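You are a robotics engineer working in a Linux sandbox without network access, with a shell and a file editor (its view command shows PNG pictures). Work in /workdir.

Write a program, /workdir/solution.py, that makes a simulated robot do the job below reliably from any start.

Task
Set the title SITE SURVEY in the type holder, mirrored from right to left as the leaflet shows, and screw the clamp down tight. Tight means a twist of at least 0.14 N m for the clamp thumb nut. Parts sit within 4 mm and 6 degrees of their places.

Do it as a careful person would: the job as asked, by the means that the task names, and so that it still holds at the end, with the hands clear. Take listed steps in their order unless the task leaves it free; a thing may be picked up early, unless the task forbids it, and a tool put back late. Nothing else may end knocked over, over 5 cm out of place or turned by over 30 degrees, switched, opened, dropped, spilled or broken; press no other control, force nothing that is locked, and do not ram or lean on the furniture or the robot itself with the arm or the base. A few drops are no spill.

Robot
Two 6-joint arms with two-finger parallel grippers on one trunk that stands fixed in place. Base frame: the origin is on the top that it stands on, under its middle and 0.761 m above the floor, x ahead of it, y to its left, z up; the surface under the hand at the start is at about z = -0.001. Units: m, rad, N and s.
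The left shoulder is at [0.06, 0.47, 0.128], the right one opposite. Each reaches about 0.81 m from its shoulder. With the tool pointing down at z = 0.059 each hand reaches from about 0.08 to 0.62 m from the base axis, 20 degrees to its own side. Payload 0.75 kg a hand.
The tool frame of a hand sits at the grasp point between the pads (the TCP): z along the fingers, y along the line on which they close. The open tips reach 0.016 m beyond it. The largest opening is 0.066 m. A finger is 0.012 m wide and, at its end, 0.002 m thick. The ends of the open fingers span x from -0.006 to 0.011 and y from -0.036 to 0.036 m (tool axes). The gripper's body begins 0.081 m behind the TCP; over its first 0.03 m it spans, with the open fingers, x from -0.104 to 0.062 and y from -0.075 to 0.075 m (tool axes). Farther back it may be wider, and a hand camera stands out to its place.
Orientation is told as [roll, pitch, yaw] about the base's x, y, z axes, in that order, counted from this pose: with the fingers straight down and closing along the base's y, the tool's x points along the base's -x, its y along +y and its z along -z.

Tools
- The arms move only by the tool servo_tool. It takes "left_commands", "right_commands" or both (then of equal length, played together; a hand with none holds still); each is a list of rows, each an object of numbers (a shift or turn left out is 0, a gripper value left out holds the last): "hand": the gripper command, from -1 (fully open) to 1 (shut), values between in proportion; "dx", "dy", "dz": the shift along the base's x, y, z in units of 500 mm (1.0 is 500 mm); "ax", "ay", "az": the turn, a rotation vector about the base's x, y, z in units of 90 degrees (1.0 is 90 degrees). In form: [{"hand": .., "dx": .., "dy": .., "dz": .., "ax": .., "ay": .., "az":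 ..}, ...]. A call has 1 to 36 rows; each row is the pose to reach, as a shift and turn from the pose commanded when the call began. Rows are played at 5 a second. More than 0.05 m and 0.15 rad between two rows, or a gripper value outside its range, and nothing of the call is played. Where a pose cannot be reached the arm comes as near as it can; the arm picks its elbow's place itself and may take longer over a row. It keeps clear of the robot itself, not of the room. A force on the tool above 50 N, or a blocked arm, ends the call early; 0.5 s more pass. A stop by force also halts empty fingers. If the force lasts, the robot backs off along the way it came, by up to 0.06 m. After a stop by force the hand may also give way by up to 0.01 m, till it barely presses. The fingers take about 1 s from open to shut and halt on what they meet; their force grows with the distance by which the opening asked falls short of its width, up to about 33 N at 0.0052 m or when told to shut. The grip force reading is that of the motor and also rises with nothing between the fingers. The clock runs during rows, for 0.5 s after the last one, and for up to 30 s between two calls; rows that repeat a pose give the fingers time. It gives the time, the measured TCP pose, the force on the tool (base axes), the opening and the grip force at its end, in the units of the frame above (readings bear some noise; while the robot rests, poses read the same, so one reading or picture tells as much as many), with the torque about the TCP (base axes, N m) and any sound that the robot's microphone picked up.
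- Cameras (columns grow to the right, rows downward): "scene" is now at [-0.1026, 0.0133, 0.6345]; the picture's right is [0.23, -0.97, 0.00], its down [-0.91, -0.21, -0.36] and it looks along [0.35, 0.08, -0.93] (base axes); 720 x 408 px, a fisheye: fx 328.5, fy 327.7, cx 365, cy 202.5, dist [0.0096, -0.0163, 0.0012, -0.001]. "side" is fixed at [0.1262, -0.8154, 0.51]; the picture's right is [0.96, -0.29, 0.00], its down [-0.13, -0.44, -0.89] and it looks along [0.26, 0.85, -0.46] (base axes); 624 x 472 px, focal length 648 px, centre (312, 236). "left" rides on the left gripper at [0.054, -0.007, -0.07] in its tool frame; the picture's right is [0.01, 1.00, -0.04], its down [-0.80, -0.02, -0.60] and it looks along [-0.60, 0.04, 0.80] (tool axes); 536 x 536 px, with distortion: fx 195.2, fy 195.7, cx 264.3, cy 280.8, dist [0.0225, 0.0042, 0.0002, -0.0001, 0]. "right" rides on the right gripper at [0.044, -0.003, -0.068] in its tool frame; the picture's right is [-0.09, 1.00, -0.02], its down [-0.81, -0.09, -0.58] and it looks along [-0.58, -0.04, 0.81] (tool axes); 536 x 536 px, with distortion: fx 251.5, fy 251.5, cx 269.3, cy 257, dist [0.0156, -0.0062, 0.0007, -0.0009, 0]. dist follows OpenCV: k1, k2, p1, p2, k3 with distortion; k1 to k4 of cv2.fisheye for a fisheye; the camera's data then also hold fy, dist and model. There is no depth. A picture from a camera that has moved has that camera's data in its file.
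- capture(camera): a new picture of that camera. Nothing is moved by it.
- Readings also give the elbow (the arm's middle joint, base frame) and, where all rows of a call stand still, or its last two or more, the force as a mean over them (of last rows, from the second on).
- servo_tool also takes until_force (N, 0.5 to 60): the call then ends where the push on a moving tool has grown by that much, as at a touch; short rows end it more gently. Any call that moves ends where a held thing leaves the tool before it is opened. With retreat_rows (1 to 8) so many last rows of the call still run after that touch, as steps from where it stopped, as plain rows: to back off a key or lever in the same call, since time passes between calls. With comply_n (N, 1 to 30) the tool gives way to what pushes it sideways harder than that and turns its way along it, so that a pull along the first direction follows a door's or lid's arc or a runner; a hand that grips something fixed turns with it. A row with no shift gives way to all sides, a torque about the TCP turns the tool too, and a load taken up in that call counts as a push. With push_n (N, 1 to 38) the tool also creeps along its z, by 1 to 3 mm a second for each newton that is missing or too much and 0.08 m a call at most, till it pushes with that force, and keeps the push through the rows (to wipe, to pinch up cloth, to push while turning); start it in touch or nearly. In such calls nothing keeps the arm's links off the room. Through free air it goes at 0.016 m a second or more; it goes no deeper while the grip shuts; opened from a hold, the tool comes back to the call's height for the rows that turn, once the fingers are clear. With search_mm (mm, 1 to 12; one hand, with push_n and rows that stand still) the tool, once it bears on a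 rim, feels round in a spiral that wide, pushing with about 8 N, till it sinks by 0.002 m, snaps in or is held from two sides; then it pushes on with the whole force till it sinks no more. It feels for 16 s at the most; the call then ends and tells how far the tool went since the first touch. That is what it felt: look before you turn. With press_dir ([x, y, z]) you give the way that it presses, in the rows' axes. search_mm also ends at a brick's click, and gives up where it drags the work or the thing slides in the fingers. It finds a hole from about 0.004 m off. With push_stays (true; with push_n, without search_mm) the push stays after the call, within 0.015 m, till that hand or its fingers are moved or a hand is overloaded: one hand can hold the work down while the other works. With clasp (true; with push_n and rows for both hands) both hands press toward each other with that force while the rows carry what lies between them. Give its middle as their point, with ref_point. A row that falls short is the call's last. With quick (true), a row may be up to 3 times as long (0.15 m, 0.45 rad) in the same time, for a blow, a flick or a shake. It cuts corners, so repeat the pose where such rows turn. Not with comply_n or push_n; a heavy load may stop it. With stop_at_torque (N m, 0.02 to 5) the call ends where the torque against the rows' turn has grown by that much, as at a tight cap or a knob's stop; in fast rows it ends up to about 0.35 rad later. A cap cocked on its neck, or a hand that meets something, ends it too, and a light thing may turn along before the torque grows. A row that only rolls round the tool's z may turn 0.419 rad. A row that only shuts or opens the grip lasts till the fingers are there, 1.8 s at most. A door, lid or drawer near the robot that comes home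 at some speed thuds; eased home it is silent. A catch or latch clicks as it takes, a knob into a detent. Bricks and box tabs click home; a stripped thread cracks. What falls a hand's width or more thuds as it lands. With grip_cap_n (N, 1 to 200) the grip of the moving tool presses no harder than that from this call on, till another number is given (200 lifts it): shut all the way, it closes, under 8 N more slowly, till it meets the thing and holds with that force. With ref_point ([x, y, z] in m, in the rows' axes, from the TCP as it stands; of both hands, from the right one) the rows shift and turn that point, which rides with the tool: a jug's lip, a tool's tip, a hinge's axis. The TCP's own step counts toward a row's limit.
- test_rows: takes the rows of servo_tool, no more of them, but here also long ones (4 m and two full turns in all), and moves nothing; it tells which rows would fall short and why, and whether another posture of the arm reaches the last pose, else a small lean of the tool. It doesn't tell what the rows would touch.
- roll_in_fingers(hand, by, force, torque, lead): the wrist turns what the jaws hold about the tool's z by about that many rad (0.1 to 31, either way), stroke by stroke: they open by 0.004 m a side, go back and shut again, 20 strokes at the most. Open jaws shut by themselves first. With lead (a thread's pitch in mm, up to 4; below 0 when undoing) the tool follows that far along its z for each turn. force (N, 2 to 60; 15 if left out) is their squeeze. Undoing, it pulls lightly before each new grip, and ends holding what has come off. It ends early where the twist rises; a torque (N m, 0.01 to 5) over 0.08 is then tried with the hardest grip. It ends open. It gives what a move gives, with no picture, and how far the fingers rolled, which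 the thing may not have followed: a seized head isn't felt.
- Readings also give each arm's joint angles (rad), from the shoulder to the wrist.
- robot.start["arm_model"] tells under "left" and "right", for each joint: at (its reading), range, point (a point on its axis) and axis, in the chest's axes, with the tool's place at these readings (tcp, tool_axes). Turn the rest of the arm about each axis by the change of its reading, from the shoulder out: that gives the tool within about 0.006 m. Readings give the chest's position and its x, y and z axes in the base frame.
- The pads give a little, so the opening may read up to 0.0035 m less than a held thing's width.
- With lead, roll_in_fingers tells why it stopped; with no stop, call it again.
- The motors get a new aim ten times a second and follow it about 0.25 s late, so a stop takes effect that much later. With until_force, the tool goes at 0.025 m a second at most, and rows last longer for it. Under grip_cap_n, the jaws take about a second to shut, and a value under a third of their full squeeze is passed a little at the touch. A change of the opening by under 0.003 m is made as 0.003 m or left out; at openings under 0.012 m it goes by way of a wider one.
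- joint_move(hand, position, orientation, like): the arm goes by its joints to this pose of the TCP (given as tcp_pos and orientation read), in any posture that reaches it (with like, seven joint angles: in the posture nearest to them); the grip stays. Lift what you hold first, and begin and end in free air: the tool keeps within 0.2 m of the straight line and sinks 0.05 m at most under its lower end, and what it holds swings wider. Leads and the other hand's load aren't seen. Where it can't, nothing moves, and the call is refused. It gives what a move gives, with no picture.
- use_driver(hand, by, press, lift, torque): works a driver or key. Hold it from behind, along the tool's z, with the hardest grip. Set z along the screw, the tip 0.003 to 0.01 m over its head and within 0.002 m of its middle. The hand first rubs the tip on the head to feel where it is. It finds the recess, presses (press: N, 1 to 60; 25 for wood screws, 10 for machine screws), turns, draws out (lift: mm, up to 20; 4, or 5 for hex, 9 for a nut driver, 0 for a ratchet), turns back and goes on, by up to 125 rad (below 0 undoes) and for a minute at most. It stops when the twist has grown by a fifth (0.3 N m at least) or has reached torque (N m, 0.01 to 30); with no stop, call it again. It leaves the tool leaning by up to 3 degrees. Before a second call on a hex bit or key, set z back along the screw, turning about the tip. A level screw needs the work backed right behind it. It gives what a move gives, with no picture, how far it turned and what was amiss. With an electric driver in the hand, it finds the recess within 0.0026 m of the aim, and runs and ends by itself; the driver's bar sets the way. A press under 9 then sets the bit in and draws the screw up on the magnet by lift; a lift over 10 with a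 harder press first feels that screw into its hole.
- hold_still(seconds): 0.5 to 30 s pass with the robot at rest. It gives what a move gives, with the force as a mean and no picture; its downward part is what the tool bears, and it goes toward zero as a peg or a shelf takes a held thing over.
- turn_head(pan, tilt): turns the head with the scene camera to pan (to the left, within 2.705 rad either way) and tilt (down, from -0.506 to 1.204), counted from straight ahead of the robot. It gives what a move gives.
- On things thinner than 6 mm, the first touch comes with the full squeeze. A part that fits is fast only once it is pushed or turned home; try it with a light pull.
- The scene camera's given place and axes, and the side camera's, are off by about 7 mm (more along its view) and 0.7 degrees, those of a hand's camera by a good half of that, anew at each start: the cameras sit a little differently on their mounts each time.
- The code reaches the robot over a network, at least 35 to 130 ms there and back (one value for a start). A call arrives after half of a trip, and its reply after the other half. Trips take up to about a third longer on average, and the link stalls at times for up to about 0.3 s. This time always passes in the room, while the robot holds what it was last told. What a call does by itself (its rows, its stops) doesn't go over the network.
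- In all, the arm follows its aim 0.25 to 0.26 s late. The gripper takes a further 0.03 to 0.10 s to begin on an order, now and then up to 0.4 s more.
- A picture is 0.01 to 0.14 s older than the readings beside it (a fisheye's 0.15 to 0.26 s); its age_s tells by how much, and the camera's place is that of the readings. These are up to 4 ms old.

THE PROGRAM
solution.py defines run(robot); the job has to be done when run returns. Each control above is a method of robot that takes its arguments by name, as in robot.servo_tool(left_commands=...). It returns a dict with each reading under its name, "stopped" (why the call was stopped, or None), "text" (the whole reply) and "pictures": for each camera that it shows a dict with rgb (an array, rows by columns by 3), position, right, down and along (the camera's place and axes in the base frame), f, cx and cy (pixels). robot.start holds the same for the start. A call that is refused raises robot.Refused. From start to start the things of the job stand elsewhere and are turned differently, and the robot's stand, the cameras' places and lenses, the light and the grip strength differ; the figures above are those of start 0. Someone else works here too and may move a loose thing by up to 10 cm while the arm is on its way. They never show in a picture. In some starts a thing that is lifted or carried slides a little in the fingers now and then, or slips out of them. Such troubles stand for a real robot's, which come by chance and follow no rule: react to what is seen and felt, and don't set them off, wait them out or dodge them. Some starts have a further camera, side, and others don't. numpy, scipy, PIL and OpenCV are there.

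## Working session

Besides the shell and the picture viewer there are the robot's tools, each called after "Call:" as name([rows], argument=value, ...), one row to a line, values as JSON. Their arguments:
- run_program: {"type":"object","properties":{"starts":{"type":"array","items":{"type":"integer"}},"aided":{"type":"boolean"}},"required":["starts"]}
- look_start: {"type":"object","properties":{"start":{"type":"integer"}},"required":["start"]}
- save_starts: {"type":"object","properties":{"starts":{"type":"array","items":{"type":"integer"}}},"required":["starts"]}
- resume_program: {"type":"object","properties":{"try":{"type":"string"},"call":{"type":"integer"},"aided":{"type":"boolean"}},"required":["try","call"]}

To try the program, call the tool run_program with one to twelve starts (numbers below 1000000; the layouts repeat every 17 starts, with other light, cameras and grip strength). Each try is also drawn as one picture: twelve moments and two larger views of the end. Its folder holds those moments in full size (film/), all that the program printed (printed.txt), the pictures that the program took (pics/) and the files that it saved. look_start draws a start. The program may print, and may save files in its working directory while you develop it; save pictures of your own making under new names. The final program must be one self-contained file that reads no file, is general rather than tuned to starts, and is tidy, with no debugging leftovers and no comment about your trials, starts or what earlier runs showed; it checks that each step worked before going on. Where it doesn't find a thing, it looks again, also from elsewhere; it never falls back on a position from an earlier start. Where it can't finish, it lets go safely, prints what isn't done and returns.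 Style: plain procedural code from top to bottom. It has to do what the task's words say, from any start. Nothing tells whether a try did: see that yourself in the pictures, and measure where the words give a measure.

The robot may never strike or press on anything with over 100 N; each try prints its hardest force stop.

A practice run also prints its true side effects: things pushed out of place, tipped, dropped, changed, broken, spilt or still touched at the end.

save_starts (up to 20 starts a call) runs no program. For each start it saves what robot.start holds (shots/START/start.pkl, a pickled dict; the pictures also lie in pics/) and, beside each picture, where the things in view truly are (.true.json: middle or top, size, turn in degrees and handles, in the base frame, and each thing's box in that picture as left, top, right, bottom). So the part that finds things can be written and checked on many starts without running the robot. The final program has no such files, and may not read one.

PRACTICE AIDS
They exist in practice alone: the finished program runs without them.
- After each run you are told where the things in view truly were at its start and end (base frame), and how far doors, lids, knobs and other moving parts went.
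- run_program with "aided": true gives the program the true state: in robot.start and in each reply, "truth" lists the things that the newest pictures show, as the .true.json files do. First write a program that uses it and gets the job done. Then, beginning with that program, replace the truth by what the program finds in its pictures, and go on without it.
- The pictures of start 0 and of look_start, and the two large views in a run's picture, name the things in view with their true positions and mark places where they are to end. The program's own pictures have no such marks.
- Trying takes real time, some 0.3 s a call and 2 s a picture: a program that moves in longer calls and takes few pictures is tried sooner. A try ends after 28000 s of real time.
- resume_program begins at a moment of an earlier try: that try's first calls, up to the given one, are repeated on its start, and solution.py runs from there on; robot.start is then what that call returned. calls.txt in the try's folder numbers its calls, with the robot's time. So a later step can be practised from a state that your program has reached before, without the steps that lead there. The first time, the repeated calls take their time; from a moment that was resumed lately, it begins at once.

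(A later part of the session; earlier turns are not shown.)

```bash
cd /workdir && cat src/c_cam.py src/d_shape.py
```

```text
# ---------------------------------------------------------------- cameras

def lens_of(picture):
    matrix = np.array([[picture['f'], 0, picture['cx']], [0, picture.get('fy', picture['f']), picture['cy']], [0, 0, 1]])
    return matrix, np.array(picture.get('dist', np.zeros(5)), float)


def stated_camera(picture):
    axes = np.array([picture['right'], picture['down'], picture['along']]).T
    return pose(1000 * np.array(picture['position']), Rotation.from_matrix(axes).as_matrix())


def rays_of(view, pixels):
    """Directions, in the camera's axes, in which these pixels look."""
    flat = cv2.undistortPoints(np.asarray(pixels, float).reshape(-1, 1, 2), *view['lens']).reshape(-1, 2)
    return np.c_[flat, np.ones(len(flat))]


def project(view, points, camera=None):
    """Pixels at which points on the mat appear."""
    matrix, (k1, k2, p1, p2, k3) = view['lens']
    local = apply(inverse(view['camera'] if camera is None else camera), points)
    depth = np.maximum(local[..., 2], 1e-3)
    x, y = np.clip(local[..., 0] / depth, -9, 9), np.clip(local[..., 1] / depth, -9, 9)
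    r2 = np.minimum(x * x + y * y, 4.5)
    radial = 1 + r2 * (k1 + r2 * (k2 + r2 * k3))
    u = x * radial + 2 * p1 * x * y + p2 * (r2 + 2 * x * x)
    v = y * radial + 2 * p2 * x * y + p1 * (r2 + 2 * y * y)
    return np.stack([matrix[0, 0] * u + matrix[0, 2], matrix[1, 1] * v + matrix[1, 2]], -1)


def on_level(view, pixels, height):
    """Points at this height over the mat that these pixels show."""
    rays = rays_of(view, pixels) @ view['camera'][:3, :3].T
    eye = view['camera'][:3, 3]
    return eye + rays * ((height - eye[2]) / np.minimum(rays[:, 2:], -1e-3))


def sample(image, pixels):
    """Image values at pixels given in an array of any shape; zero outside the image."""
    flat = pixels.reshape(-1, pixels.shape[-2], 2).astype(np.float32)
    values = cv2.remap(image, flat[..., 0], flat[..., 1], cv2.INTER_LINEAR)
    return values.reshape(pixels.shape[:-1] + image.shape[2:])


def blur(image, sigma):
    return cv2.GaussianBlur(np.asarray(image, np.float32), (0, 0), sigma)


def grow(mask, size):
    return cv2.dilate(mask.astype(np.uint8), np.ones((size, size), np.uint8)) > 0


def blue_mask(rgb):
    smooth = blur(rgb, 1.5)
    return (smooth[..., 2] - smooth[..., 0] > 0.2 * (smooth[..., 2] + 25)) & (smooth[..., 2] > 40)


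def grid_marks(rgb):
    """Pixels on the mat's grid lines, and the lines' directions there."""
    inside = ~grow(~blue_mask(rgb), 11)
    inside[:5] = inside[-5:] = inside[:, :5] = inside[:, -5:] = False
    if inside.sum() < 2000:
        return np.zeros((0, 2)), np.zeros((0, 2))
    grey = np.log(blur(rgb @ [0.4, 0.4, 0.2], 1.6) + 15)
    gx, gy = cv2.Sobel(grey, -1, 1, 0) / 8, cv2.Sobel(grey, -1, 0, 1) / 8
    xx, yy, xy = (cv2.Sobel(grey, -1, *order) / 4 for order in ((2, 0), (0, 2), (1, 1)))
    double = np.arctan2(-2 * xy, yy - xx)
    weight = inside * np.maximum(np.hypot((xx - yy) / 2, xy) - (xx + yy) / 2, 0) ** 2
    across = np.arctan2(blur(weight * np.sin(double), 3), blur(weight * np.cos(double), 3)) / 2
    nx, ny = np.cos(across), np.sin(across)
    ridge = -(xx * nx * nx + 2 * xy * nx * ny + yy * ny * ny)
    offset = (gx * nx + gy * ny) / np.maximum(ridge, 1e-6)
    on = inside & (np.abs(offset) < 0.55) & (ridge > max(0.003, np.percentile(ridge[inside], 85)))
    v, u = np.nonzero(on)
    return np.c_[u + (offset * nx)[on], v + (offset * ny)[on]], np.c_[-ny[on], nx[on]]


def camera_from_grid(view):
    """The camera's pose from the grid, nearest to the expected one, with its covariance; or None."""
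    pixels, along = grid_marks(view['rgb'])
    if len(pixels) < 400:
        return None
    rays = rays_of(view, pixels)
    normals, rays = unit(np.cross(rays, rays_of(view, pixels + along))), unit(rays)
    eye, axes = view['camera'][:3, 3], view['camera'][:3, :3]

    # The directions of the lines give the camera's axes.
    each = np.arange(len(rays))
    for tolerance in (0.25, 0.2, 0.15, 0.1, 0.07, 0.05, 0.05, 0.04, 0.04):
        normal, ray = normals @ axes.T, rays @ axes.T
        sine = np.sqrt(1.001 - ray[:, :2] ** 2)
        way = np.argmin(np.abs(normal[:, :2]) / sine, 1)
        error = (normal[:, :2] / sine)[each, way]
        slope = np.cross(normal, np.eye(3)[way]) / sine[each, way][:, None]
        axes = turn(robust_step(slope, error, tolerance)[0]) @ axes
    good = (np.abs(error) < 0.15) & (ray[:, 2] < -0.3)
    rays, way, each = rays[good], 1 - way[good], np.arange(good.sum())
    if min((way == 0).sum(), (way == 1).sum()) < 100:
        return None

    # Their spacing gives its height, and their phase its place within a square.
    ray = rays @ axes.T
    run = -ray[each, way] / ray[:, 2]
    heights = eye[2] * np.exp(np.linspace(-0.2, 0.2, 101))
    waves = np.exp(2j * np.pi * np.outer(heights, run) / PITCH) / (1 + run * run) @ np.eye(2)[way]
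    best = np.argmax(np.abs(waves).sum(1))
    phase = -np.angle(waves[best]) / (2 * np.pi) * PITCH
    eye = np.r_[phase + PITCH * np.round((eye[:2] - phase) / PITCH), heights[best]]

    for tolerance in (4, 3, 2, 1.5, 1, 1, 0.7, 0.7):
        ray = rays @ axes.T
        run = -ray[each, way] / ray[:, 2]
        pull = -eye[2] / ray[:, 2:] * np.c_[np.eye(2)[way], run]
        pixels_per_mm = view['lens'][0][0, 0] / rays[:, 2] / np.linalg.norm((pull @ axes)[:, :2], axis=1)
        error = ((eye[way] + eye[2] * run + PITCH / 2) % PITCH - PITCH / 2) * pixels_per_mm
        slope = np.c_[np.eye(2)[way], run, np.cross(ray, pull)] * pixels_per_mm[:, None]
        step, cov = robust_step(slope, error, tolerance)
        eye, axes = eye + step[:3], turn(step[3:]) @ axes
    if min(np.mean(np.abs(error[way == k]) < 1) for k in (0, 1)) < 0.6:
        return None
    eye[:2] -= PITCH * np.round((eye[:2] - view['camera'][:2, 3]) / PITCH)
    return pose(eye, axes), cov


def robust_step(slope, error, tolerance, stiffness=1e-6):
    """A Gauss-Newton step that pays little heed to errors beyond the tolerance, and its covariance."""
    weight = 1 / (1 + (error / tolerance) ** 2) ** 2
    cov = np.linalg.inv(slope.T @ (slope * weight[:, None]) + stiffness * np.eye(slope.shape[1]))
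    return -cov @ slope.T @ (weight * error), cov


def look(arm):
    """Takes a picture with the arm's camera, finds where it was taken and learns from that."""
    picture = arm['robot'].capture(camera=arm['name'])['pictures'][arm['name']]
    q = backward(arm, stated_camera(picture) @ inverse(arm['mount']))
    view = {'rgb': np.asarray(picture['rgb'], np.float32), 'lens': lens_of(picture),
            'camera': camera_pose(arm, q, arm['cal']), 'gap': arm['gap'], 'located': False}
    DEBUG_picture(arm, picture, view)
    found = camera_from_grid(view)
    if found:
        seen, cov = found
        whiten = np.linalg.inv(np.linalg.cholesky(2 * cov + np.diag([0.25] * 3 + [0.0012] * 3) ** 2))

        def misfit(cal):
            expected = camera_pose(arm, q, cal)
            return whiten @ np.r_[expected[:3, 3] - seen[:3, 3], turn_vector(expected @ inverse(seen))]

        DEBUG('grid', seen[:3, 3] - view['camera'][:3, 3], np.degrees(turn_vector(seen @ inverse(view['camera']))), np.sqrt(np.diag(cov))[:3])
        view['located'] = refine_calibration(arm, misfit, 2.5, 0.1) or refine_calibration(arm, misfit, 25, 3)
        sharp = view['located'] and np.trace(cov[:3, :3]) < 0.3 ** 2
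        view['camera'] = seen if sharp else camera_pose(arm, q, arm['cal'])
    view['tool'] = view['camera'] @ inverse(camera_pose(arm, q, arm['cal'])) @ tool_pose(arm, q)
    prepare(view, view['camera'] @ inverse(mount_of(arm, arm['cal'])))
    DEBUG_view(arm, view)
    return view


def find_mat(robot):
    """The mat's rough middle and yaw in the base frame, from the head's camera."""
    for pan, tilt in ((0.0, 0.95), (0.25, 1.1), (-0.25, 0.8)):
        robot.turn_head(pan=pan, tilt=tilt)
        robot.hold_still(seconds=0.5)
        picture = robot.capture(camera='scene')['pictures']['scene']
        count, labels, stats, _ = cv2.connectedComponentsWithStats(
            (~grow(~blue_mask(picture['rgb']), 3)).astype(np.uint8))
        camera = stated_camera(picture)
        for label in 1 + np.argsort(-stats[1:, cv2.CC_STAT_AREA])[:3]:
            pixels = np.argwhere(labels == label)[:, None, ::-1].astype(float)
            flat = cv2.fisheye.undistortPoints(np.ascontiguousarray(pixels), *lens_of(picture)).reshape(-1, 2)
            rays = np.c_[flat, np.ones(len(flat))] @ camera[:3, :3].T
            points = camera[:2, 3] - rays[:, :2] * camera[2, 3] / np.minimum(rays[:, 2:], -0.05)
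            middle, sides, angle = cv2.minAreaRect(points.astype(np.float32))
            DEBUG('mat', middle, sides, angle)
            if 600 < max(sides) < 950 and 250 < min(sides) < 420:
                return np.r_[middle, 0], np.radians((angle + 45) % 90 - 45), max(sides) / np.ptp(MAT_Y)
    raise Failure('the mat with the type was not found')


def anchor_grid(arm, views):
    """Grid squares are all alike: the mat's edges tell by how many the views are off."""
    across, along = np.linspace(-160, 160, 40), arm['side'] * np.linspace(0, 390, 40)
    edges = [(np.c_[np.full(40, MAT_X[0]), along, np.zeros(40)], -EX),
             (np.c_[across, np.full(40, arm['side'] * MAT_Y[1]), np.zeros(40)], arm['side'] * EY)]
    shades = [blue_mask(view['rgb']) * np.float32(2) - (view['rgb'].max(2) > 70) for view in views]
    shift = np.zeros(3)
    for edge, outward in edges:
        scores = {}
        for step in PITCH * np.arange(-4, 5):
            strips = edge + np.array([step - 6, step + 10])[:, None, None] * outward
            seen = [sample(shade, project(view, strips)) for shade, view in zip(shades, views)]
            scores[step] = sum(np.sum((inner > 0.5) & (outer < -0.5)) for inner, outer in seen)
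        DEBUG('anchor', list(map(int, scores.values())))
        if max(scores.values()) < 10:
            raise Mishap('the edges of the mat were not seen')
        shift += max(scores, key=scores.get) * outward
    for view in views:
        view['camera'] = pose(-shift) @ view['camera']
    change = np.eye(len(arm['cal']))
    moved = turn(arm['cal'][YAW] * EZ) @ shift
    change[ORIGIN, SCALE], change[ORIGIN, YAW] = moved, arm['cal'][SCALE] * np.cross(EZ, moved)
    arm['cal'][ORIGIN] += arm['cal'][SCALE] * moved
    arm['cal_cov'] = change @ arm['cal_cov'] @ change.T


def new_arm(robot, name):
    arm = {'robot': robot, 'name': name, 'side': 1 if name == 'left' else -1,
           'cal': np.zeros(len(CALIBRATION_SPREAD)), 'cal_cov': np.diag(CALIBRATION_SPREAD ** 2),
           'lag': USUAL_LAG.copy(), 'lag_cov': np.array([np.diag(spread ** 2) for spread in LAG_SPREAD])}
    arm['cal'][SCALE] = 1
    note(arm, robot.start)
    picture = robot.start['pictures'].get(name) or robot.capture(camera=name)['pictures'][name]
    arm['mount'] = inverse(forward(arm, arm['q'])) @ stated_camera(picture)
    arm['parked'] = backward(arm, pose([300, 440 * arm['side'], 230], TOOL_DOWN))
    return arm


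# ---------------------------------------------------------------- shapes and their fit to pictures

# A part's frame lies in its middle. On a letter, x points to the glyph's top and z out of its face.
TITLE = 'SITE SURVEY'
SPACER, NUT, BAR, HOLDER = ' ', 'nut', 'bar', 'holder'
ORDER = list(TITLE) + [BAR, NUT, NUT]
BODY, TYPE_HEIGHT, RELIEF, STROKE = 21.0, 23.2, 2.5, 3.0
WIDTHS = {'S': 15.0, 'I': 9.0, 'T': 15.8, 'E': 13.6, 'U': 17.0, 'R': 16.4, 'V': 18.1, 'Y': 17.7, 'A': 20.0, 'L': 13.0}
SIZES = {kind: np.array([BODY, width, TYPE_HEIGHT]) for kind, width in WIDTHS.items()}
SIZES.update({SPACER: np.array([BODY, 10.6, 18.8]), NUT: np.array([22.0, 22, 20]), BAR: np.array([30.1, 156.4, 8])})
# The strokes of the mirrored glyphs, as (right, up) from the middle of the face.
GLYPHS = {
    'S': [[(-5.6, 3.1), (-3.2, 5.1), (0, 5.8), (3.5, 5), (5.3, 2.8), (3.5, 0.6), (-3.5, -0.6), (-5.3, -2.8),
           (-3.5, -5), (0, -5.8), (3.2, -5.1), (5.6, -3.1)]],
    'I': [[(0, -7.2), (0, 7.2)]],
    'T': [[(-6.9, 5.7), (6.9, 5.7)], [(0, 5.7), (0, -7.2)]],
    'E': [[(4.4, -7.2), (4.4, 7.2)], [(4.4, 5.7), (-5.9, 5.7)], [(4.4, 0), (-4.1, 0)], [(4.4, -5.7), (-5.9, -5.7)]],
    'U': [[(-6, 7.2), (-6, -2), (-4.5, -4.2), (-1.8, -5.6), (1.8, -5.6), (4.5, -4.2), (6, -2), (6, 7.2)]],
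    'R': [[(5.7, -7.2), (5.7, 7.2)], [(5.7, 5.7), (-3.3, 5.7), (-5.5, 4), (-5.5, 1.7), (-3.3, 0), (5.7, 0)],
          [(0.6, 0), (-6.4, -6.6)]],
    'V': [[(-7.2, 6.9), (0, -5.7), (7.2, 6.9)]],
    'Y': [[(-7.3, 6.6), (0, -0.5), (7.3, 6.6)], [(0, -0.5), (0, -7.2)]],
    'A': [[(-8.4, -7.1), (0, 6.6), (8.4, -7.1)], [(-5.5, -2.3), (5.5, -2.3)]],
    'L': [[(4, 7.6), (4, -7.6)], [(4, -6), (-5.7, -6)]]}
# The holder, in a frame of its own that lies close to the mat's.
PLATE_X, PLATE_END, FLOOR = (-31.7, 29.8), 95.9, 9.4
LIP_X, LIP_TOP, WALL_X, WALL_TOP, CHANNEL_END = (-3.4, -0.4), 11.4, 21.0, 18.5, 82.4
STUD_X, STUD_Y, STUD_TOP, BORE, BORE_X = -18.8, 52.0, 29.0, 3.25, -3.0
HANDLE = (83, 0, 13), (98, 24, 26)
HOLDER_BOXES = [((-1, 0, FLOOR / 2), (61.5, 2 * PLATE_END, FLOOR)), HANDLE,
                ((WALL_X + 4.4, 0, WALL_TOP / 2), (8.8, 2 * PLATE_END, WALL_TOP))]
HOLDER_BOXES += [((9, side * (CHANNEL_END + 6.75), WALL_TOP / 2), (24.5, 13.5, WALL_TOP)) for side in (-1, 1)]
HOLDER_BOXES += [((STUD_X, side * STUD_Y, STUD_TOP / 2), (5, 5, STUD_TOP)) for side in (-1, 1)]
# The fingertips in the tool's frame: how far they reach, and their two corners.
TIP_Z, TIP_X = 15.7, (-1.4, 9.1)


def outline(corners, faces=(EZ, EZ), bright=0, step=1.0):
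    """Edge points along a polyline: place, direction, the faces that meet there, and whether the
    left side is the brighter one (1), the right (-1) or either (0)."""
    rows = []
    for a, b in zip(np.asarray(corners, float), np.asarray(corners, float)[1:]):
        count = max(int(np.linalg.norm(b - a) / step), 1)
        rows += [np.r_[a + (b - a) * (i + 0.5) / count, unit(b - a), faces[0], faces[1], bright] for i in range(count)]
    return np.array(rows)


def circle(middle, radius, bright=0, face=EZ):
    angles = np.linspace(0, 2 * np.pi, 33)
    return outline(middle + radius * np.c_[np.cos(angles), face[2] * np.sin(angles), 0 * angles], (face, face), bright)


def box_edges(low, high, step=1.5):
    edges, middle, half = [], (low + high) / 2, (high - low) / 2
    for along, first, second in ((EX, EY, EZ), (EY, EZ, EX), (EZ, EX, EY)):
        for faces in ((first, second), (first, -second), (-first, second), (-first, -second)):
            centre = middle + half * (faces[0] + faces[1])
            edges.append(outline([centre - (half - 1) * along, centre + (half - 1) * along], faces, 0, step))
    return np.vstack(edges)


def glyph_distance(kind, x, y):
    """How far points on a letter's face lie outside its glyph."""
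    points, distance = np.stack([-y, x], -1), np.inf
    for stroke in map(np.array, GLYPHS[kind]):
        for a, b in zip(stroke, stroke[1:]):
            way, local = unit(b - a), points - (a + b) / 2
            distance = np.minimum(distance, np.maximum(np.abs(local @ way) - np.linalg.norm(b - a) / 2,
                                                       np.abs(local @ [-way[1], way[0]]) - STROKE / 2))
        for joint in stroke[1:-1]:
            distance = np.minimum(distance, np.linalg.norm(points - joint, axis=-1) - STROKE / 2)
    return distance


def glyph_edges(kind):
    edges = []
    for stroke in GLYPHS[kind]:
        line = np.array([(up, -right, TYPE_HEIGHT / 2) for right, up in stroke])
        for a, b in zip(line, line[1:]):
            left = STROKE / 2 * np.cross(EZ, unit(b - a))
            edges.append(outline([a - left, b - left, b + left, a + left, a - left], bright=1, step=0.6))
    edges = np.vstack(edges)
    outside = edges[:, :3] + 0.5 * np.cross(edges[:, 3:6], EZ)
    return edges[glyph_distance(kind, outside[:, 0], outside[:, 1]) > 0.45]


def holder_edges():
    lines = [[(x, -PLATE_END, z), (x, PLATE_END, z)] for x, z in ((PLATE_X[0], FLOOR), (PLATE_X[1], WALL_TOP))]
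    lines += [[(x, -CHANNEL_END, z), (x, CHANNEL_END, z)] for x, z in ((WALL_X, WALL_TOP),)]
    edges = [outline(line, step=4) for line in lines]
    for side in (-1, 1):
        edges.append(outline([(PLATE_X[0], side * PLATE_END, FLOOR), (LIP_X[0] - 6, side * PLATE_END, FLOOR)], step=2))
        edges.append(outline([(WALL_X, side * CHANNEL_END, WALL_TOP), (LIP_X[0], side * CHANNEL_END, WALL_TOP),
                              (LIP_X[0], side * PLATE_END, WALL_TOP), (PLATE_X[1], side * PLATE_END, WALL_TOP)], step=2))
    return np.vstack(edges)


def finger_edges(gap):
    """The outline of the two dark fingertips as the hand's camera sees it."""
    corners = np.array([(TIP_X[1] + 2.7, 7.7, TIP_Z - 15), (TIP_X[1], -0.1, TIP_Z), (TIP_X[0], -0.1, TIP_Z),
                        (TIP_X[0] - 5.1, 1.3, TIP_Z - 15)]) + gap / 2 * EY
    return np.vstack([outline(corners * [1, side, 1], (-EZ, -EZ), -side) for side in (-1, 1)])


@functools.cache
def edges_of(kind):
    if kind == HOLDER:
        return holder_edges()
    half = SIZES[kind] / 2
    if kind == NUT:
        return np.vstack([circle(half * EZ, half[0] - 0.2), circle(half * EZ, BORE, -1)])
    if kind == BAR:
        top = outline(half * [(1, 1, 1), (-1, 1, 1), (-1, -1, 1), (1, -1, 1), (1, 1, 1)], step=2.5)
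        return np.vstack([top] + [circle([BORE_X, side * STUD_Y, half[2]], BORE, -1) for side in (-1, 1)])
    if kind == SPACER:
        return box_edges(-half, half, 1.0)
    return np.vstack([glyph_edges(kind), box_edges(-half, half - RELIEF * EZ)])


def prepare(view, tool):
    """Adds to a view its edge images and the mask of what the fingers leave free."""
    view['light'] = blur(view['rgb'] ** 2, 0.8)
    tone = np.log(np.sqrt(view['light']) + 60)
    gx, gy = cv2.Sobel(tone, -1, 1, 0) / 8, cv2.Sobel(tone, -1, 0, 1) / 8
    energy = (gx * gx + gy * gy).sum(2)
    level = np.maximum(energy, 2 * blur(energy, 1.5)) + 0.045 ** 2
    view['edges'] = blur(np.dstack([(gx * gx - gy * gy).sum(2) / level, 2 * (gx * gy).sum(2) / level,
                                    gx[..., 0] / np.sqrt(level / 2), gy[..., 0] / np.sqrt(level / 2)]), 1.3)
    view['free'] = np.zeros(energy.shape, np.float32)
    view['free'][4:-4, 4:-4] = 1
    tip = np.array([(TIP_X[0] - 0.7, -0.8, TIP_Z + 0.7), (TIP_X[1] + 0.7, -0.8, TIP_Z + 0.7)] * 2)
    root = np.array([(-29, 5, -60), (-29, 90, -60), (26, 90, -40), (26, 20, -40)])
    for side in (-1, 1):
        hull = (np.linspace(tip, root, 6).reshape(-1, 3) + view['gap'] / 2 * EY) * [1, side, 1]
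        cv2.fillConvexPoly(view['free'], cv2.convexHull(np.round(project(view, apply(tool, hull))).astype(np.int32)), 0)


def seen_edges(view, edges, frames):
    """For one frame or many: the edge points, their pixels, the normals to their left, and which are in sight."""
    axes, places = np.swapaxes(frames[..., :3, :3], -1, -2), frames[..., None, :3, 3]
    points = edges[:, :3] @ axes + places
    sight = unit(view['camera'][:3, 3] - points)
    facing = np.maximum((sight * (edges[:, 6:9] @ axes)).sum(-1), (sight * (edges[:, 9:12] @ axes)).sum(-1))
    pixels = project(view, points)
    normals = unit(project(view, points + 0.2 * edges[:, 3:6] @ axes) - pixels)[..., ::-1] * [1, -1]
    in_sight = (facing > np.where(edges[:, 12] == 0, 0.08, 0.3)) & (sample(view['free'], pixels) > 0.9)
    return points, pixels, normals, in_sight


def support(views, edges, frames):
    """How well the pictures' edges bear out each of these frames of a shape."""
    total, count = np.zeros(len(frames)), np.zeros(len(frames))
    for view in views:
        _, pixels, normals, in_sight = seen_edges(view, edges, frames)
        found, nx, ny = sample(view['edges'], pixels), normals[..., 0], normals[..., 1]
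        either = found[..., 0] * (nx * nx - ny * ny) + found[..., 1] * 2 * nx * ny
        signed = edges[:, 12] * (found[..., 2] * nx + found[..., 3] * ny)
        total += (np.where(edges[:, 12] == 0, either, signed) * in_sight).sum(1)
        count += in_sight.sum(1)
    return total / (count + 0.1 * len(edges))


def edge_errors(view, edges, frame, reach):
    """Seeks each edge within `reach` to either side. Gives the errors in pixels, their slopes with
    respect to a shift and a turn of the frame, and how clear each edge is."""
    points, pixels, normals, in_sight = seen_edges(view, edges, frame)
    if in_sight.sum() < 8:
        return np.zeros(0), np.zeros((0, 6)), np.zeros(0)
    points, pixels, normals, bright = points[in_sight], pixels[in_sight], normals[in_sight], edges[in_sight, 12:]
    slope = np.stack([((project(view, points + 0.01 * way) - pixels) * normals).sum(1) for way in np.eye(3)], 1) / 0.01
    span = np.maximum(reach * np.linalg.norm(slope, axis=1, keepdims=True), 1.5)
    steps = np.arange(-2 * np.ceil(min(span.max(), 40)) - 2, 2 * np.ceil(min(span.max(), 40)) + 3) / 2
    line = pixels[:, None] + steps[:, None] * normals[:, None]
    aside = (normals[:, ::-1] * [1, -1])[:, None]
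    profile = (sample(view['light'], line + 0.8 * aside) + sample(view['light'], line - 0.8 * aside)) / 2
    rise, steps = profile[:, 2:] - profile[:, :-2], steps[2:-2]
    strength = np.where(bright == 0, np.linalg.norm(rise, axis=2), np.maximum(bright * (rise @ [0.8, 0.6, 0.3]), 0))
    before, here, after = strength[:, :-2], strength[:, 1:-1], strength[:, 2:]
    contrast = here / (2 * profile[:, 2:-2].mean(2) + 4000)
    peaks = (here >= before) & (here > after) & (np.abs(steps) <= span)
    merit = peaks * np.sqrt(contrast) * np.exp(-(steps / span) ** 2)
    best = np.arange(len(merit)), merit.argmax(1)
    found = steps[best[1]] + 0.25 * (after - before)[best] / np.maximum((2 * here - before - after)[best], 1e-6)
    clear = peaks[best] * contrast[best] ** 2 / (contrast[best] ** 2 + 0.04 ** 2)
    return np.where(clear > 0, -found, 9), np.c_[slope, np.cross(points - frame[:3, 3], slope)], clear


LEVEL = np.eye(6)[[0, 1, 5]] * [5, 5, 0, 0, 0, 0.3]
FREELY = np.diag([5, 5, 5, 0.3, 0.3, 0.3])


def fit(views, edges, frame, freedom=LEVEL, reaches=(2.5, 1.5, 1, 0.6)):
    """Moves a shape's frame till its edges lie on the pictures' edges. Each row of `freedom` is a
    shift and turn that it may well take. Gives the frame and the share of the edges that were found."""
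    moved, share = np.zeros(len(freedom)), 0.0
    for reach in reaches:
        error, slope, clear = map(np.concatenate, zip(*[edge_errors(view, edges, frame, reach) for view in views]))
        if len(error) < 0.1 * len(edges):
            return frame, 0.0
        tolerance = np.maximum(0.6 * reach * np.linalg.norm(slope[:, :3], axis=1), 0.9)
        slope, step = slope @ freedom.T, np.zeros(len(freedom))
        for _ in range(4):
            weight = clear / (1 + ((error + slope @ step) / tolerance) ** 2) ** 2 / 3
            step = -np.linalg.solve(slope.T @ (slope * weight[:, None]) + np.eye(len(step)),
                                    slope.T @ (weight * error) + moved)
        moved, change = moved + step, step @ freedom
        frame = pose(frame[:3, 3] + change[:3], turn(change[3:]) @ frame[:3, :3])
        share = np.sum(clear * np.exp(-((error + slope @ step) / 1.2) ** 2)) / len(error)
    return frame, share


def frames_around(frame, shifts, turns=(0.0,)):
    """The frame under each of these shifts and each of these turns about the vertical."""
    frames = np.repeat([pose(frame[:3, 3], turn(angle * EZ) @ frame[:3, :3]) for angle in turns], len(shifts), 0)
    frames[:, :3, 3] += np.tile(shifts, (len(turns), 1))
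    return frames


def lattice(reach, step):
    """Shifts, `step` apart, that go as far along each axis as `reach` tells."""
    ranges = [step * np.arange(-(far // step), far // step + 1) for far in reach]
    return np.stack(np.meshgrid(*ranges, indexing='ij'), -1).reshape(-1, 3)


def search(views, edges, frames, freedom=LEVEL, tries=3):
    """Fits a shape, setting out from those of the frames that look best."""
    scores = support(views, edges[::max(len(edges) // 60, 1)], frames)
    fits = []
    for _ in range(tries):
        best = frames[scores.argmax()]
        fits.append(fit(views, edges, best, freedom))
        scores[np.abs((frames - best) * [12, 12, 12, 1]).max((1, 2)) < 2.5] = -1
    return max(fits, key=lambda found: found[1])


def find_fingertips(arm, view, reach):
    """Refines the camera's place on the hand by where it sees the open fingertips."""
    tool = view['camera'] @ inverse(mount_of(arm, arm['cal']))
    unmasked = dict(view, free=np.ones_like(view['free']))
    frames = frames_around(tool, lattice([reach] * 3, 1.5))
    tool, share = search([unmasked], finger_edges(view['gap']), frames, FREELY[:3], 1)
    tips = apply(inverse(view['camera']) @ tool, [4, 0, 10])
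    DEBUG('tips', share, apply(mount_of(arm, arm['cal']), tips) - [4, 0, 10])
    return share > 0.75 and refine_calibration(arm, lambda cal: (apply(mount_of(arm, cal), tips) - [4, 0, 10]) / 0.3)
```

```bash
cd /workdir && cat src/e_find.py src/f_plan.py
```

```text
# ---------------------------------------------------------------- finding the parts

def ground_at(place):
    on_mat = MAT_X[0] < place[0] < MAT_X[1] and MAT_Y[0] < place[1] < MAT_Y[1]
    return 0.0 if on_mat else -MAT_THICKNESS


def standing(kind, place, yaw=0.0):
    """The frame of a part that stands upright at this place."""
    return pose([place[0], place[1], ground_at(place) + SIZES[kind][2] / 2], turn(yaw * EZ))


def sight_quality(view, points):
    """Best where the camera looks straight down, and nil where it doesn't see the point."""
    return sample(view['free'], project(view, points)) * np.maximum(unit(view['camera'][:3, 3] - points)[..., 2], 0) ** 6


def best_views(views, place, count):
    around = place + lattice([12, 12, 0], 12)
    qualities = [sight_quality(view, around).min() for view in views]
    return [views[i] for i in np.argsort(qualities)[::-1][:count] if qualities[i] > 0.05]


def spots(views):
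    """Places where something small stands out from its surroundings."""
    points = np.stack(np.meshgrid(np.arange(-270, 200, 2), np.arange(-420, 420, 2), [12], indexing='ij'), -1)[:, :, 0]
    total, weights = 0, 0.02
    for view in views:
        top = sample(blur(view['rgb'], 0.8), project(view, points))
        background = cv2.medianBlur(top.astype(np.uint8), 33)
        change = np.log(top + 30) - np.log(background + 30.0)
        contrast = np.hypot(1.6 * change.mean(2), 2 * (change[..., 2] - change[..., 0]))
        weight = cv2.erode(sight_quality(view, points), np.ones((5, 5)))
        total, weights = total + weight * np.clip((contrast - 0.15) / 0.35, 0, 1), weights + weight
    bumps = blur(total / weights, 2.5)
    peaks = (bumps == cv2.dilate(bumps, np.ones((11, 11)))) & (bumps > 0.25)
    return [np.r_[place[:2], ground_at(place) + 12] for place in points[peaks]]


FACE_HALF = 13


@functools.cache
def face_patterns():
    """The letters' faces at every turn and the nut's top, a pixel to the millimetre, with their masks."""
    x, y = np.mgrid[-FACE_HALF:FACE_HALF + 1, -FACE_HALF:FACE_HALF + 1].reshape(2, -1)
    labels, shades, masks = [(NUT, 0.0)], [np.tanh(np.hypot(x, y) - BORE)], [np.hypot(x, y) < SIZES[NUT][0] / 2 - 1.5]
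    for kind in GLYPHS:
        for yaw in np.radians(np.arange(0, 360, 10)):
            up, left = x * np.cos(yaw) + y * np.sin(yaw), y * np.cos(yaw) - x * np.sin(yaw)
            labels.append((kind, yaw))
            shades.append(-np.tanh(glyph_distance(kind, up, left)))
            masks.append((np.abs(up) < BODY / 2 - 1.2) & (np.abs(left) < WIDTHS[kind] / 2 - 0.9))
    masks = np.array(masks, np.float32)
    shades = masks * (shades - (shades * masks).sum(1, keepdims=True) / masks.sum(1, keepdims=True))
    return labels, unit(shades).astype(np.float32).T, masks.T


def read_face(view, place, reach=10):
    """Which letter or nut stands upright near this place: its kind, its frame, and the likeness."""
    labels, shades, masks = face_patterns()
    shifts = lattice([reach + FACE_HALF] * 2 + [0], 1).reshape(2 * (reach + FACE_HALF) + 1, -1, 3)
    middle = np.r_[place[:2], ground_at(place) + TYPE_HEIGHT]
    top = sample(view['rgb'][..., 0], project(view, middle + shifts))
    windows = np.lib.stride_tricks.sliding_window_view(top - top.mean(), (2 * FACE_HALF + 1,) * 2).reshape(-1, len(masks))
    areas = masks.sum(0)
    likeness = windows @ shades / np.sqrt(windows ** 2 @ masks - (windows @ masks) ** 2 / areas + 25 * areas)
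    evidence = -np.sqrt(areas) * np.log(1 - np.maximum(likeness, 0) ** 2)
    where, which = np.unravel_index(evidence.argmax(), evidence.shape)
    kind, yaw = labels[which]
    pixel = project(view, middle + lattice([reach, reach, 0], 1)[where])
    return kind, standing(kind, on_level(view, pixel, ground_at(place) + SIZES[kind][2])[0], yaw), likeness[where, which]


def upright_part(views, place):
    """The letter, nut or spacer that stands upright near this place, or None."""
    views = best_views(views, place, 3)
    if not views:
        return None
    kind, frame, likeness = max((read_face(view, place) for view in views[:2]), key=lambda found: found[2])
    frame, share = fit(views, edges_of(kind), frame)
    if likeness > 0.84 and share > (0.62 if kind in ORDER or likeness < 0.92 else 0.4):
        return {'kind': kind, 'frame': frame}
    frames = frames_around(standing(SPACER, place), lattice([7.5, 7.5, 0], 1.5), np.radians(np.arange(0, 180, 10)))
    frame, share = search(views, edges_of(SPACER), frames)
    top = sample(views[0]['rgb'], project(views[0], apply(frame, lattice([8, 3, 0], 1) + SIZES[SPACER] / 2 * EZ)))
    if share > 0.66 and top.std(0).max() < 15 and brassiness(top.mean(0)) < 0.3:
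        return {'kind': SPACER, 'frame': frame}
    return None


def seek_holder(views):
    frames = frames_around(np.eye(4), lattice([4, 4, 0], 1), np.radians(np.arange(-2, 2.1, 1)))
    frame, share = search(best_views(views, np.zeros(3), 4), edges_of(HOLDER), frames)
    DEBUG('holder', share, DEBUG_offset(np.eye(4), frame))
    if share < 0.5:
        raise Mishap('the type holder was not found')
    return frame


def sloping(bar):
    """The freedom of the bar, which may lie with one end higher but doesn't roll."""
    return np.vstack([FREELY[[0, 1, 2, 5]], np.r_[0, 0, 0, 0.1 * bar[:3, 0]]])


def seek_bar(views, holder):
    """The bar is the longest dark thing on the mat. Gives it in a list, which is empty if it is not found."""
    height = 14.0
    points = np.stack(np.meshgrid(np.arange(-230, 170, 2), np.arange(-300, 300, 2), [height], indexing='ij'), -1)[:, :, 0]
    total, weights = 0, 0.02
    for view in views:
        blue = blue_mask(view['rgb'])
        dark = ~blue & (view['rgb'][..., 2] < np.median(view['rgb'][..., 2][blue]))
        weight = sight_quality(view, points)
        total, weights = total + weight * sample(dark.astype(np.float32), project(view, points)), weights + weight
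    beside_holder = distance_to(holder, (90, 220, 100), points) > 0
    around = np.dstack(np.mgrid[-90:91:2, -90:91:2])
    fits, yaws = [], np.radians(np.arange(-90, 90, 5))
    for dark in (total / weights * beside_holder, total / weights):
        matches = []
        for yaw in yaws:
            beyond = np.max(np.abs(around @ turn(yaw * EZ)[:2, :2]) - SIZES[BAR][:2] / 2, 2)
            matches.append(cv2.filter2D(dark, -1, 1.5 * (beyond < 0) - 0.5 * (beyond < 10), borderType=cv2.BORDER_CONSTANT))
        which, row, column = np.unravel_index(np.argmax(matches), np.shape(matches))
        rough = pose(points[row, column] - SIZES[BAR][2] / 2 * EZ, turn(yaws[which] * EZ))
        frames = frames_around(rough, lattice([6, 6, 3], 1.5) * [1, 1, 2], np.radians(np.arange(-6, 6.1, 1.5)))
        near = best_views(views, rough[:3, 3], 5)
        fits += [search(near, edges_of(BAR), frames @ way, sloping(rough)) for way in (np.eye(4), HALF_TURN)]
    frame, share = max(fits, key=lambda found: found[1])
    DEBUG('bar', [round(float(f[1]), 2) for f in fits], DEBUG_offset(np.eye(4), frame), np.degrees(tilt_of(frame)))
    return [{'kind': BAR, 'frame': frame}] * int(share > 0.6)


def distance_to(frame, size, points):
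    """How far points lie outside a box; negative inside it."""
    beyond = np.abs(apply(inverse(frame), points)) - np.asarray(size) / 2
    return np.linalg.norm(np.maximum(beyond, 0), axis=-1) + np.minimum(beyond.max(-1), 0)


def brassiness(rgb):
    return np.log((rgb[..., :2].min(-1) + 10) / (rgb[..., 2] + 10))


def prominence(views, place):
    """How clearly a place differs from its surroundings on all sides."""
    angles = np.linspace(0, 2 * np.pi, 24, endpoint=False)
    middles = place + np.vstack([np.zeros(3), 26 * np.c_[np.cos(angles), np.sin(angles), 0 * angles]])
    scores = [0]
    for view in best_views(views, place, 3):
        tones = np.log(sample(view['rgb'], project(view, middles[:, None] + lattice([4, 4, 0], 2))).mean(1) + 30)
        scores.append(np.percentile(np.linalg.norm(tones[1:] - tones[0], axis=1), 15))
    return np.median(scores)


def take_stock(job, views):
    """Lists the loose parts that stand upright, and gives the spots where something else may lie."""
    job['holder'] = seek_holder(views)
    job['parts'] = seek_bar(views, job['holder']) if BAR in ORDER[len(job['mounted']):] else []
    places = [place for place in unexplained(job, spots(views)) if distance_to(pose(HANDLE[0]), HANDLE[1], place) > 4]
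    for place in places:
        part = upright_part(views, place)
        if part and unexplained(job, [part['frame'][:3, 3]], 0) and not over_holder(job, part['frame'][:3, 3]):
            job['parts'].append(part)
    strays = sorted(unexplained(job, places), key=lambda place: -prominence(views, place))
    DEBUG('stock', ' '.join('%s(%d,%d)' % (p['kind'], *p['frame'][:2, 3]) for p in job['parts']))
    DEBUG('strays', len(strays), ' '.join('%.2f(%d,%d)' % (prominence(views, s), *s[:2]) for s in strays[:8]), 'missing', missing(job))
    return strays


def over_holder(job, place):
    return distance_to(job['holder'], (np.ptp(PLATE_X) + 6, 2 * PLATE_END + 6, 200), place) < 0


def known_parts(job):
    """The loose parts and those that sit on the holder."""
    return job['parts'] + [{'kind': kind, 'frame': job['holder'] @ seat} for kind, seat in zip(ORDER, job['mounted'])]


def unexplained(job, places, margin=3):
    """Those of the places that lie on none of the known parts, as seen from above."""
    return [place for place in places if all(
        distance_to(part['frame'], SIZES[part['kind']], np.r_[place[:2], part['frame'][2, 3]]) > margin
        for part in known_parts(job))]


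def missing(job):
    """The kinds of which fewer parts are known than the job takes."""
    known = [part['kind'] for part in known_parts(job)]
    return [kind for kind in dict.fromkeys(ORDER) if known.count(kind) < ORDER.count(kind)]


# ---------------------------------------------------------------- choosing grips

TRAVEL_HEIGHT = 58.0
SLIGHT_LEANS = np.radians(np.arange(-16, 17, 4))
SURROUNDINGS = [(pose([0, 0, -50]), (np.ptp(MAT_X), np.ptp(MAT_Y), 100)), (pose([0, 0, -50 - MAT_THICKNESS]), (2000, 2000, 100)),
                (pose([225, 0, 0], turn(0.4 * EY)), (40, 500, 540))]


def hand_hull(gap):
    """Points on the outside of the fingers, their rail, the camera and the bracket opposite it."""
    points = [(x, gap / 2 + y, TIP_Z - back) for back in (0, 3, 6, 10, 15, 22, 30, 40, 50, 60)
              for x in np.linspace(TIP_X[0] - 0.36 * back, TIP_X[1] + 0.3 * back, 3 + back // 8)
              for y in (0.085 * back, 0.5 + 0.5 * back)]
    points += [(x, y, -73) for x in (-25, 22) for y in range(0, 76, 15)]
    points += [(x, y, z) for x, z in ((52, -71), (63, -84)) for y in (0, 12)]
    points += [(x, y, z) for x, z in ((-114, -125), (-104, -103), (-85, -110), (-65, -118)) for y in (0, 14, 28)]
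    return np.vstack([points, np.multiply(points, [1, -1, 1])])


def obstacles(job, part=None):
    """Boxes round all that the hand must stay off while it handles this part."""
    boxes = SURROUNDINGS + [(job['holder'] @ pose(middle), size) for middle, size in HOLDER_BOXES]
    return boxes + [(other['frame'], SIZES[other['kind']]) for other in known_parts(job) if other is not part]


def clearance(arm, tool, opening, boxes):
    hull = apply(tool, hand_hull(opening * arm['cal'][SCALE]) / arm['cal'][SCALE])
    return min(distance_to(frame, size, hull).min() for frame, size in boxes)


def raised(arm, tool, height=TRAVEL_HEIGHT):
    """The tool pose, lifted till the fingertips are at this height."""
    return shifted(tool, max(height - apply(tool, TIP_Z / arm['cal'][SCALE] * EZ)[2], 0) * EZ)


def lean_of(tool):
    return np.pi - tilt_of(tool)


def strain(arm, tool):
    """How awkward it is to work at this pose; infinite where the arm can't."""
    if lean_of(tool) > 0.88:
        return np.inf
    margin = min(joint_margin(arm, tool), joint_margin(arm, shifted(tool, 25 * EZ)))
    return np.inf if margin < 0.03 else lean_of(tool) + 0.6 * max(0.35 - margin, 0)


def grip_on(arm, closing, approach, point, across=np.mean(TIP_X)):
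    """The tool's pose in a part's frame when the fingertips meet at this point of the part."""
    axes = np.array([np.cross(closing, approach), closing, approach]).T
    return pose(point, axes) @ pose(np.array([-across, 0, -TIP_Z]) / arm['cal'][SCALE])


def best_move(job, part, options, frame=None):
    """The easiest of the options (arm, grip, goal, extra cost) for which the hand has room; or None.
    With a frame, the part is thought to lie there."""
    frame = part['frame'] if frame is None else frame
    boxes, ranked = obstacles(job, part), []
    for arm, grip, goal, extra in options:
        cost = extra + strain(arm, frame @ grip)
        if cost < np.inf:
            ranked.append((cost + strain(arm, goal @ grip), arm, grip, goal))
    for cost, arm, grip, goal in sorted(ranked, key=lambda option: option[0]):
        width = SIZES[part['kind']] @ grip[:3, 1] ** 2
        if cost < np.inf and clearance(arm, goal @ grip, width + 7, boxes) > 1.5:
            for opening in width + np.array([16, 11, 7]):
                if clearance(arm, frame @ grip, opening, boxes) > 1.5:
                    return {'part': part, 'arm': arm, 'grip': grip, 'goal': goal, 'width': width,
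                            'opening': opening, 'cost': cost}
    return None


def setting_options(job, kind, slot):
    """Grips across a piece's body that clear the holder's wall and the piece set before it."""
    _, width, height = SIZES[kind]
    options = []
    for goal in [slot, slot @ HALF_TURN] if kind in 'SI ' else [slot]:
        aside = max(6.8 - width / 2, 0) * goal[1, :3]
        for arm, closing, lean in itertools.product(job['arms'], (EX, -EX), SLIGHT_LEANS):
            point = aside + (WALL_TOP - FLOOR + 3 - height / 2 + 5 * abs(lean)) * EZ
            grip = grip_on(arm, closing, turn(lean * EX) @ -EZ, point)
            options.append((arm, grip, goal, 0.1 * (goal @ grip)[1, 0]))
    return options


def bar_options(job, goal):
    return [(arm, grip_on(arm, closing, turn(lean * EX) @ -EZ, 0.5 * EZ), goal, 0)
            for arm, closing, lean in itertools.product(job['arms'], (EX, -EX), SLIGHT_LEANS)]


def nut_options(job, goal):
    """Grips from any side that end with the camera in front of the holder."""
    options = []
    for arm, yaw, lean in itertools.product(job['arms'], np.radians(np.arange(0, 360, 30)), SLIGHT_LEANS):
        about = pose(axes=turn(yaw * EZ))
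        options.append((arm, about @ grip_on(arm, EY, turn(lean * EY) @ -EZ, 3 * EZ), goal @ inverse(about), 0))
    return options


def shifting_options(job, kind, frame, goals):
    """Any grips that bring a part from this frame to one of the goals."""
    closings = [turn(yaw * EZ) @ EX for yaw in np.radians(np.arange(0, 360, 30 if kind == NUT else 90))]
    options = []
    for closing, lean in itertools.product(closings, np.radians(np.arange(-180, 180, 5))):
        approach = turn(lean * closing) @ -EZ
        if abs(frame[2, :3] @ closing) < 0.5 and frame[2, :3] @ approach < -0.64 and SIZES[kind] @ closing ** 2 < 40:
            for arm, goal in itertools.product(job['arms'], goals):
                slants = np.arccos(np.clip([-frame[2, :3] @ approach, -goal[2, :3] @ approach], -1, 1))
                if slants.max() < 0.88 and slants.sum() < np.arccos(min(goal[2, :3] @ frame[2, :3], 1)) + 0.7:
                    point = 2.3 * slants[0] * frame[2, :3]
                    options.append((arm, grip_on(arm, closing, approach, point), goal, slants @ slants))
    return options


def free_spots(job, part, room):
    """Places on the mat with room around them, those that both arms reach most easily first."""
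    boxes = obstacles(job, part)[2:]
    places = lattice([140, 300, 0], 10)
    space = np.min([distance_to(frame, size, places + 10 * EZ) for frame, size in boxes], 0)
    shoulders = [base_to_mat(pose(shoulder_of(arm)), arm['cal'])[:2, 3] for arm in job['arms']]
    farther = np.max([np.linalg.norm(places[:, :2] - shoulder, axis=1) for shoulder in shoulders], 0)
    cost = np.maximum(farther * job['arms'][0]['cal'][SCALE], 540) - 2 * np.minimum(space, room + 15)
    chosen = []
    for index in np.argsort(cost):
        if space[index] > room and all(np.linalg.norm(places[index] - other) > 45 for other in chosen):
            chosen.append(places[index])
    return chosen


def resting_frames(kind, place, ups):
    """Frames of a part that rests at this place with one of these of its axes pointing up."""
    frames = []
    for up, yaw in itertools.product(ups, np.radians(np.arange(0, 360, 45))):
        aside = np.roll(up, 1)
        axes = turn(yaw * EZ) @ [aside, np.cross(up, aside), up]
        frames.append(pose([place[0], place[1], SIZES[kind] @ np.abs(up) / 2], axes))
    return frames


def upper_side(frame):
    """That axis of a part which points most nearly up."""
    return max((EX, EY, EZ, -EX, -EY, -EZ), key=lambda axis: frame[2, :3] @ axis)


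def staging_move(job, part, options):
    """A move to a free spot that brings a part nearer to being taken by one of the options: it is
    turned face up by a quarter turn, or else laid where that can be done."""
    kind, up = part['kind'], upper_side(part['frame'])
    for place in free_spots(job, part, 30)[:5]:
        if up[2] < 0:
            better = resting_frames(kind, place, (EX, EY, -EX, -EY))
        else:
            better = [goal for goal in resting_frames(kind, place, [EZ]) if best_move(job, part, options, goal)]
        move = best_move(job, part, shifting_options(job, kind, part['frame'], better))
        if not move:
            handier = [goal for goal in resting_frames(kind, place, [up])
                       if best_move(job, part, shifting_options(job, kind, goal, better), goal)]
            move = best_move(job, part, shifting_options(job, kind, part['frame'], handier))
        if move:
            return move
    raise Mishap('no grip was found for the part %r' % kind)
```

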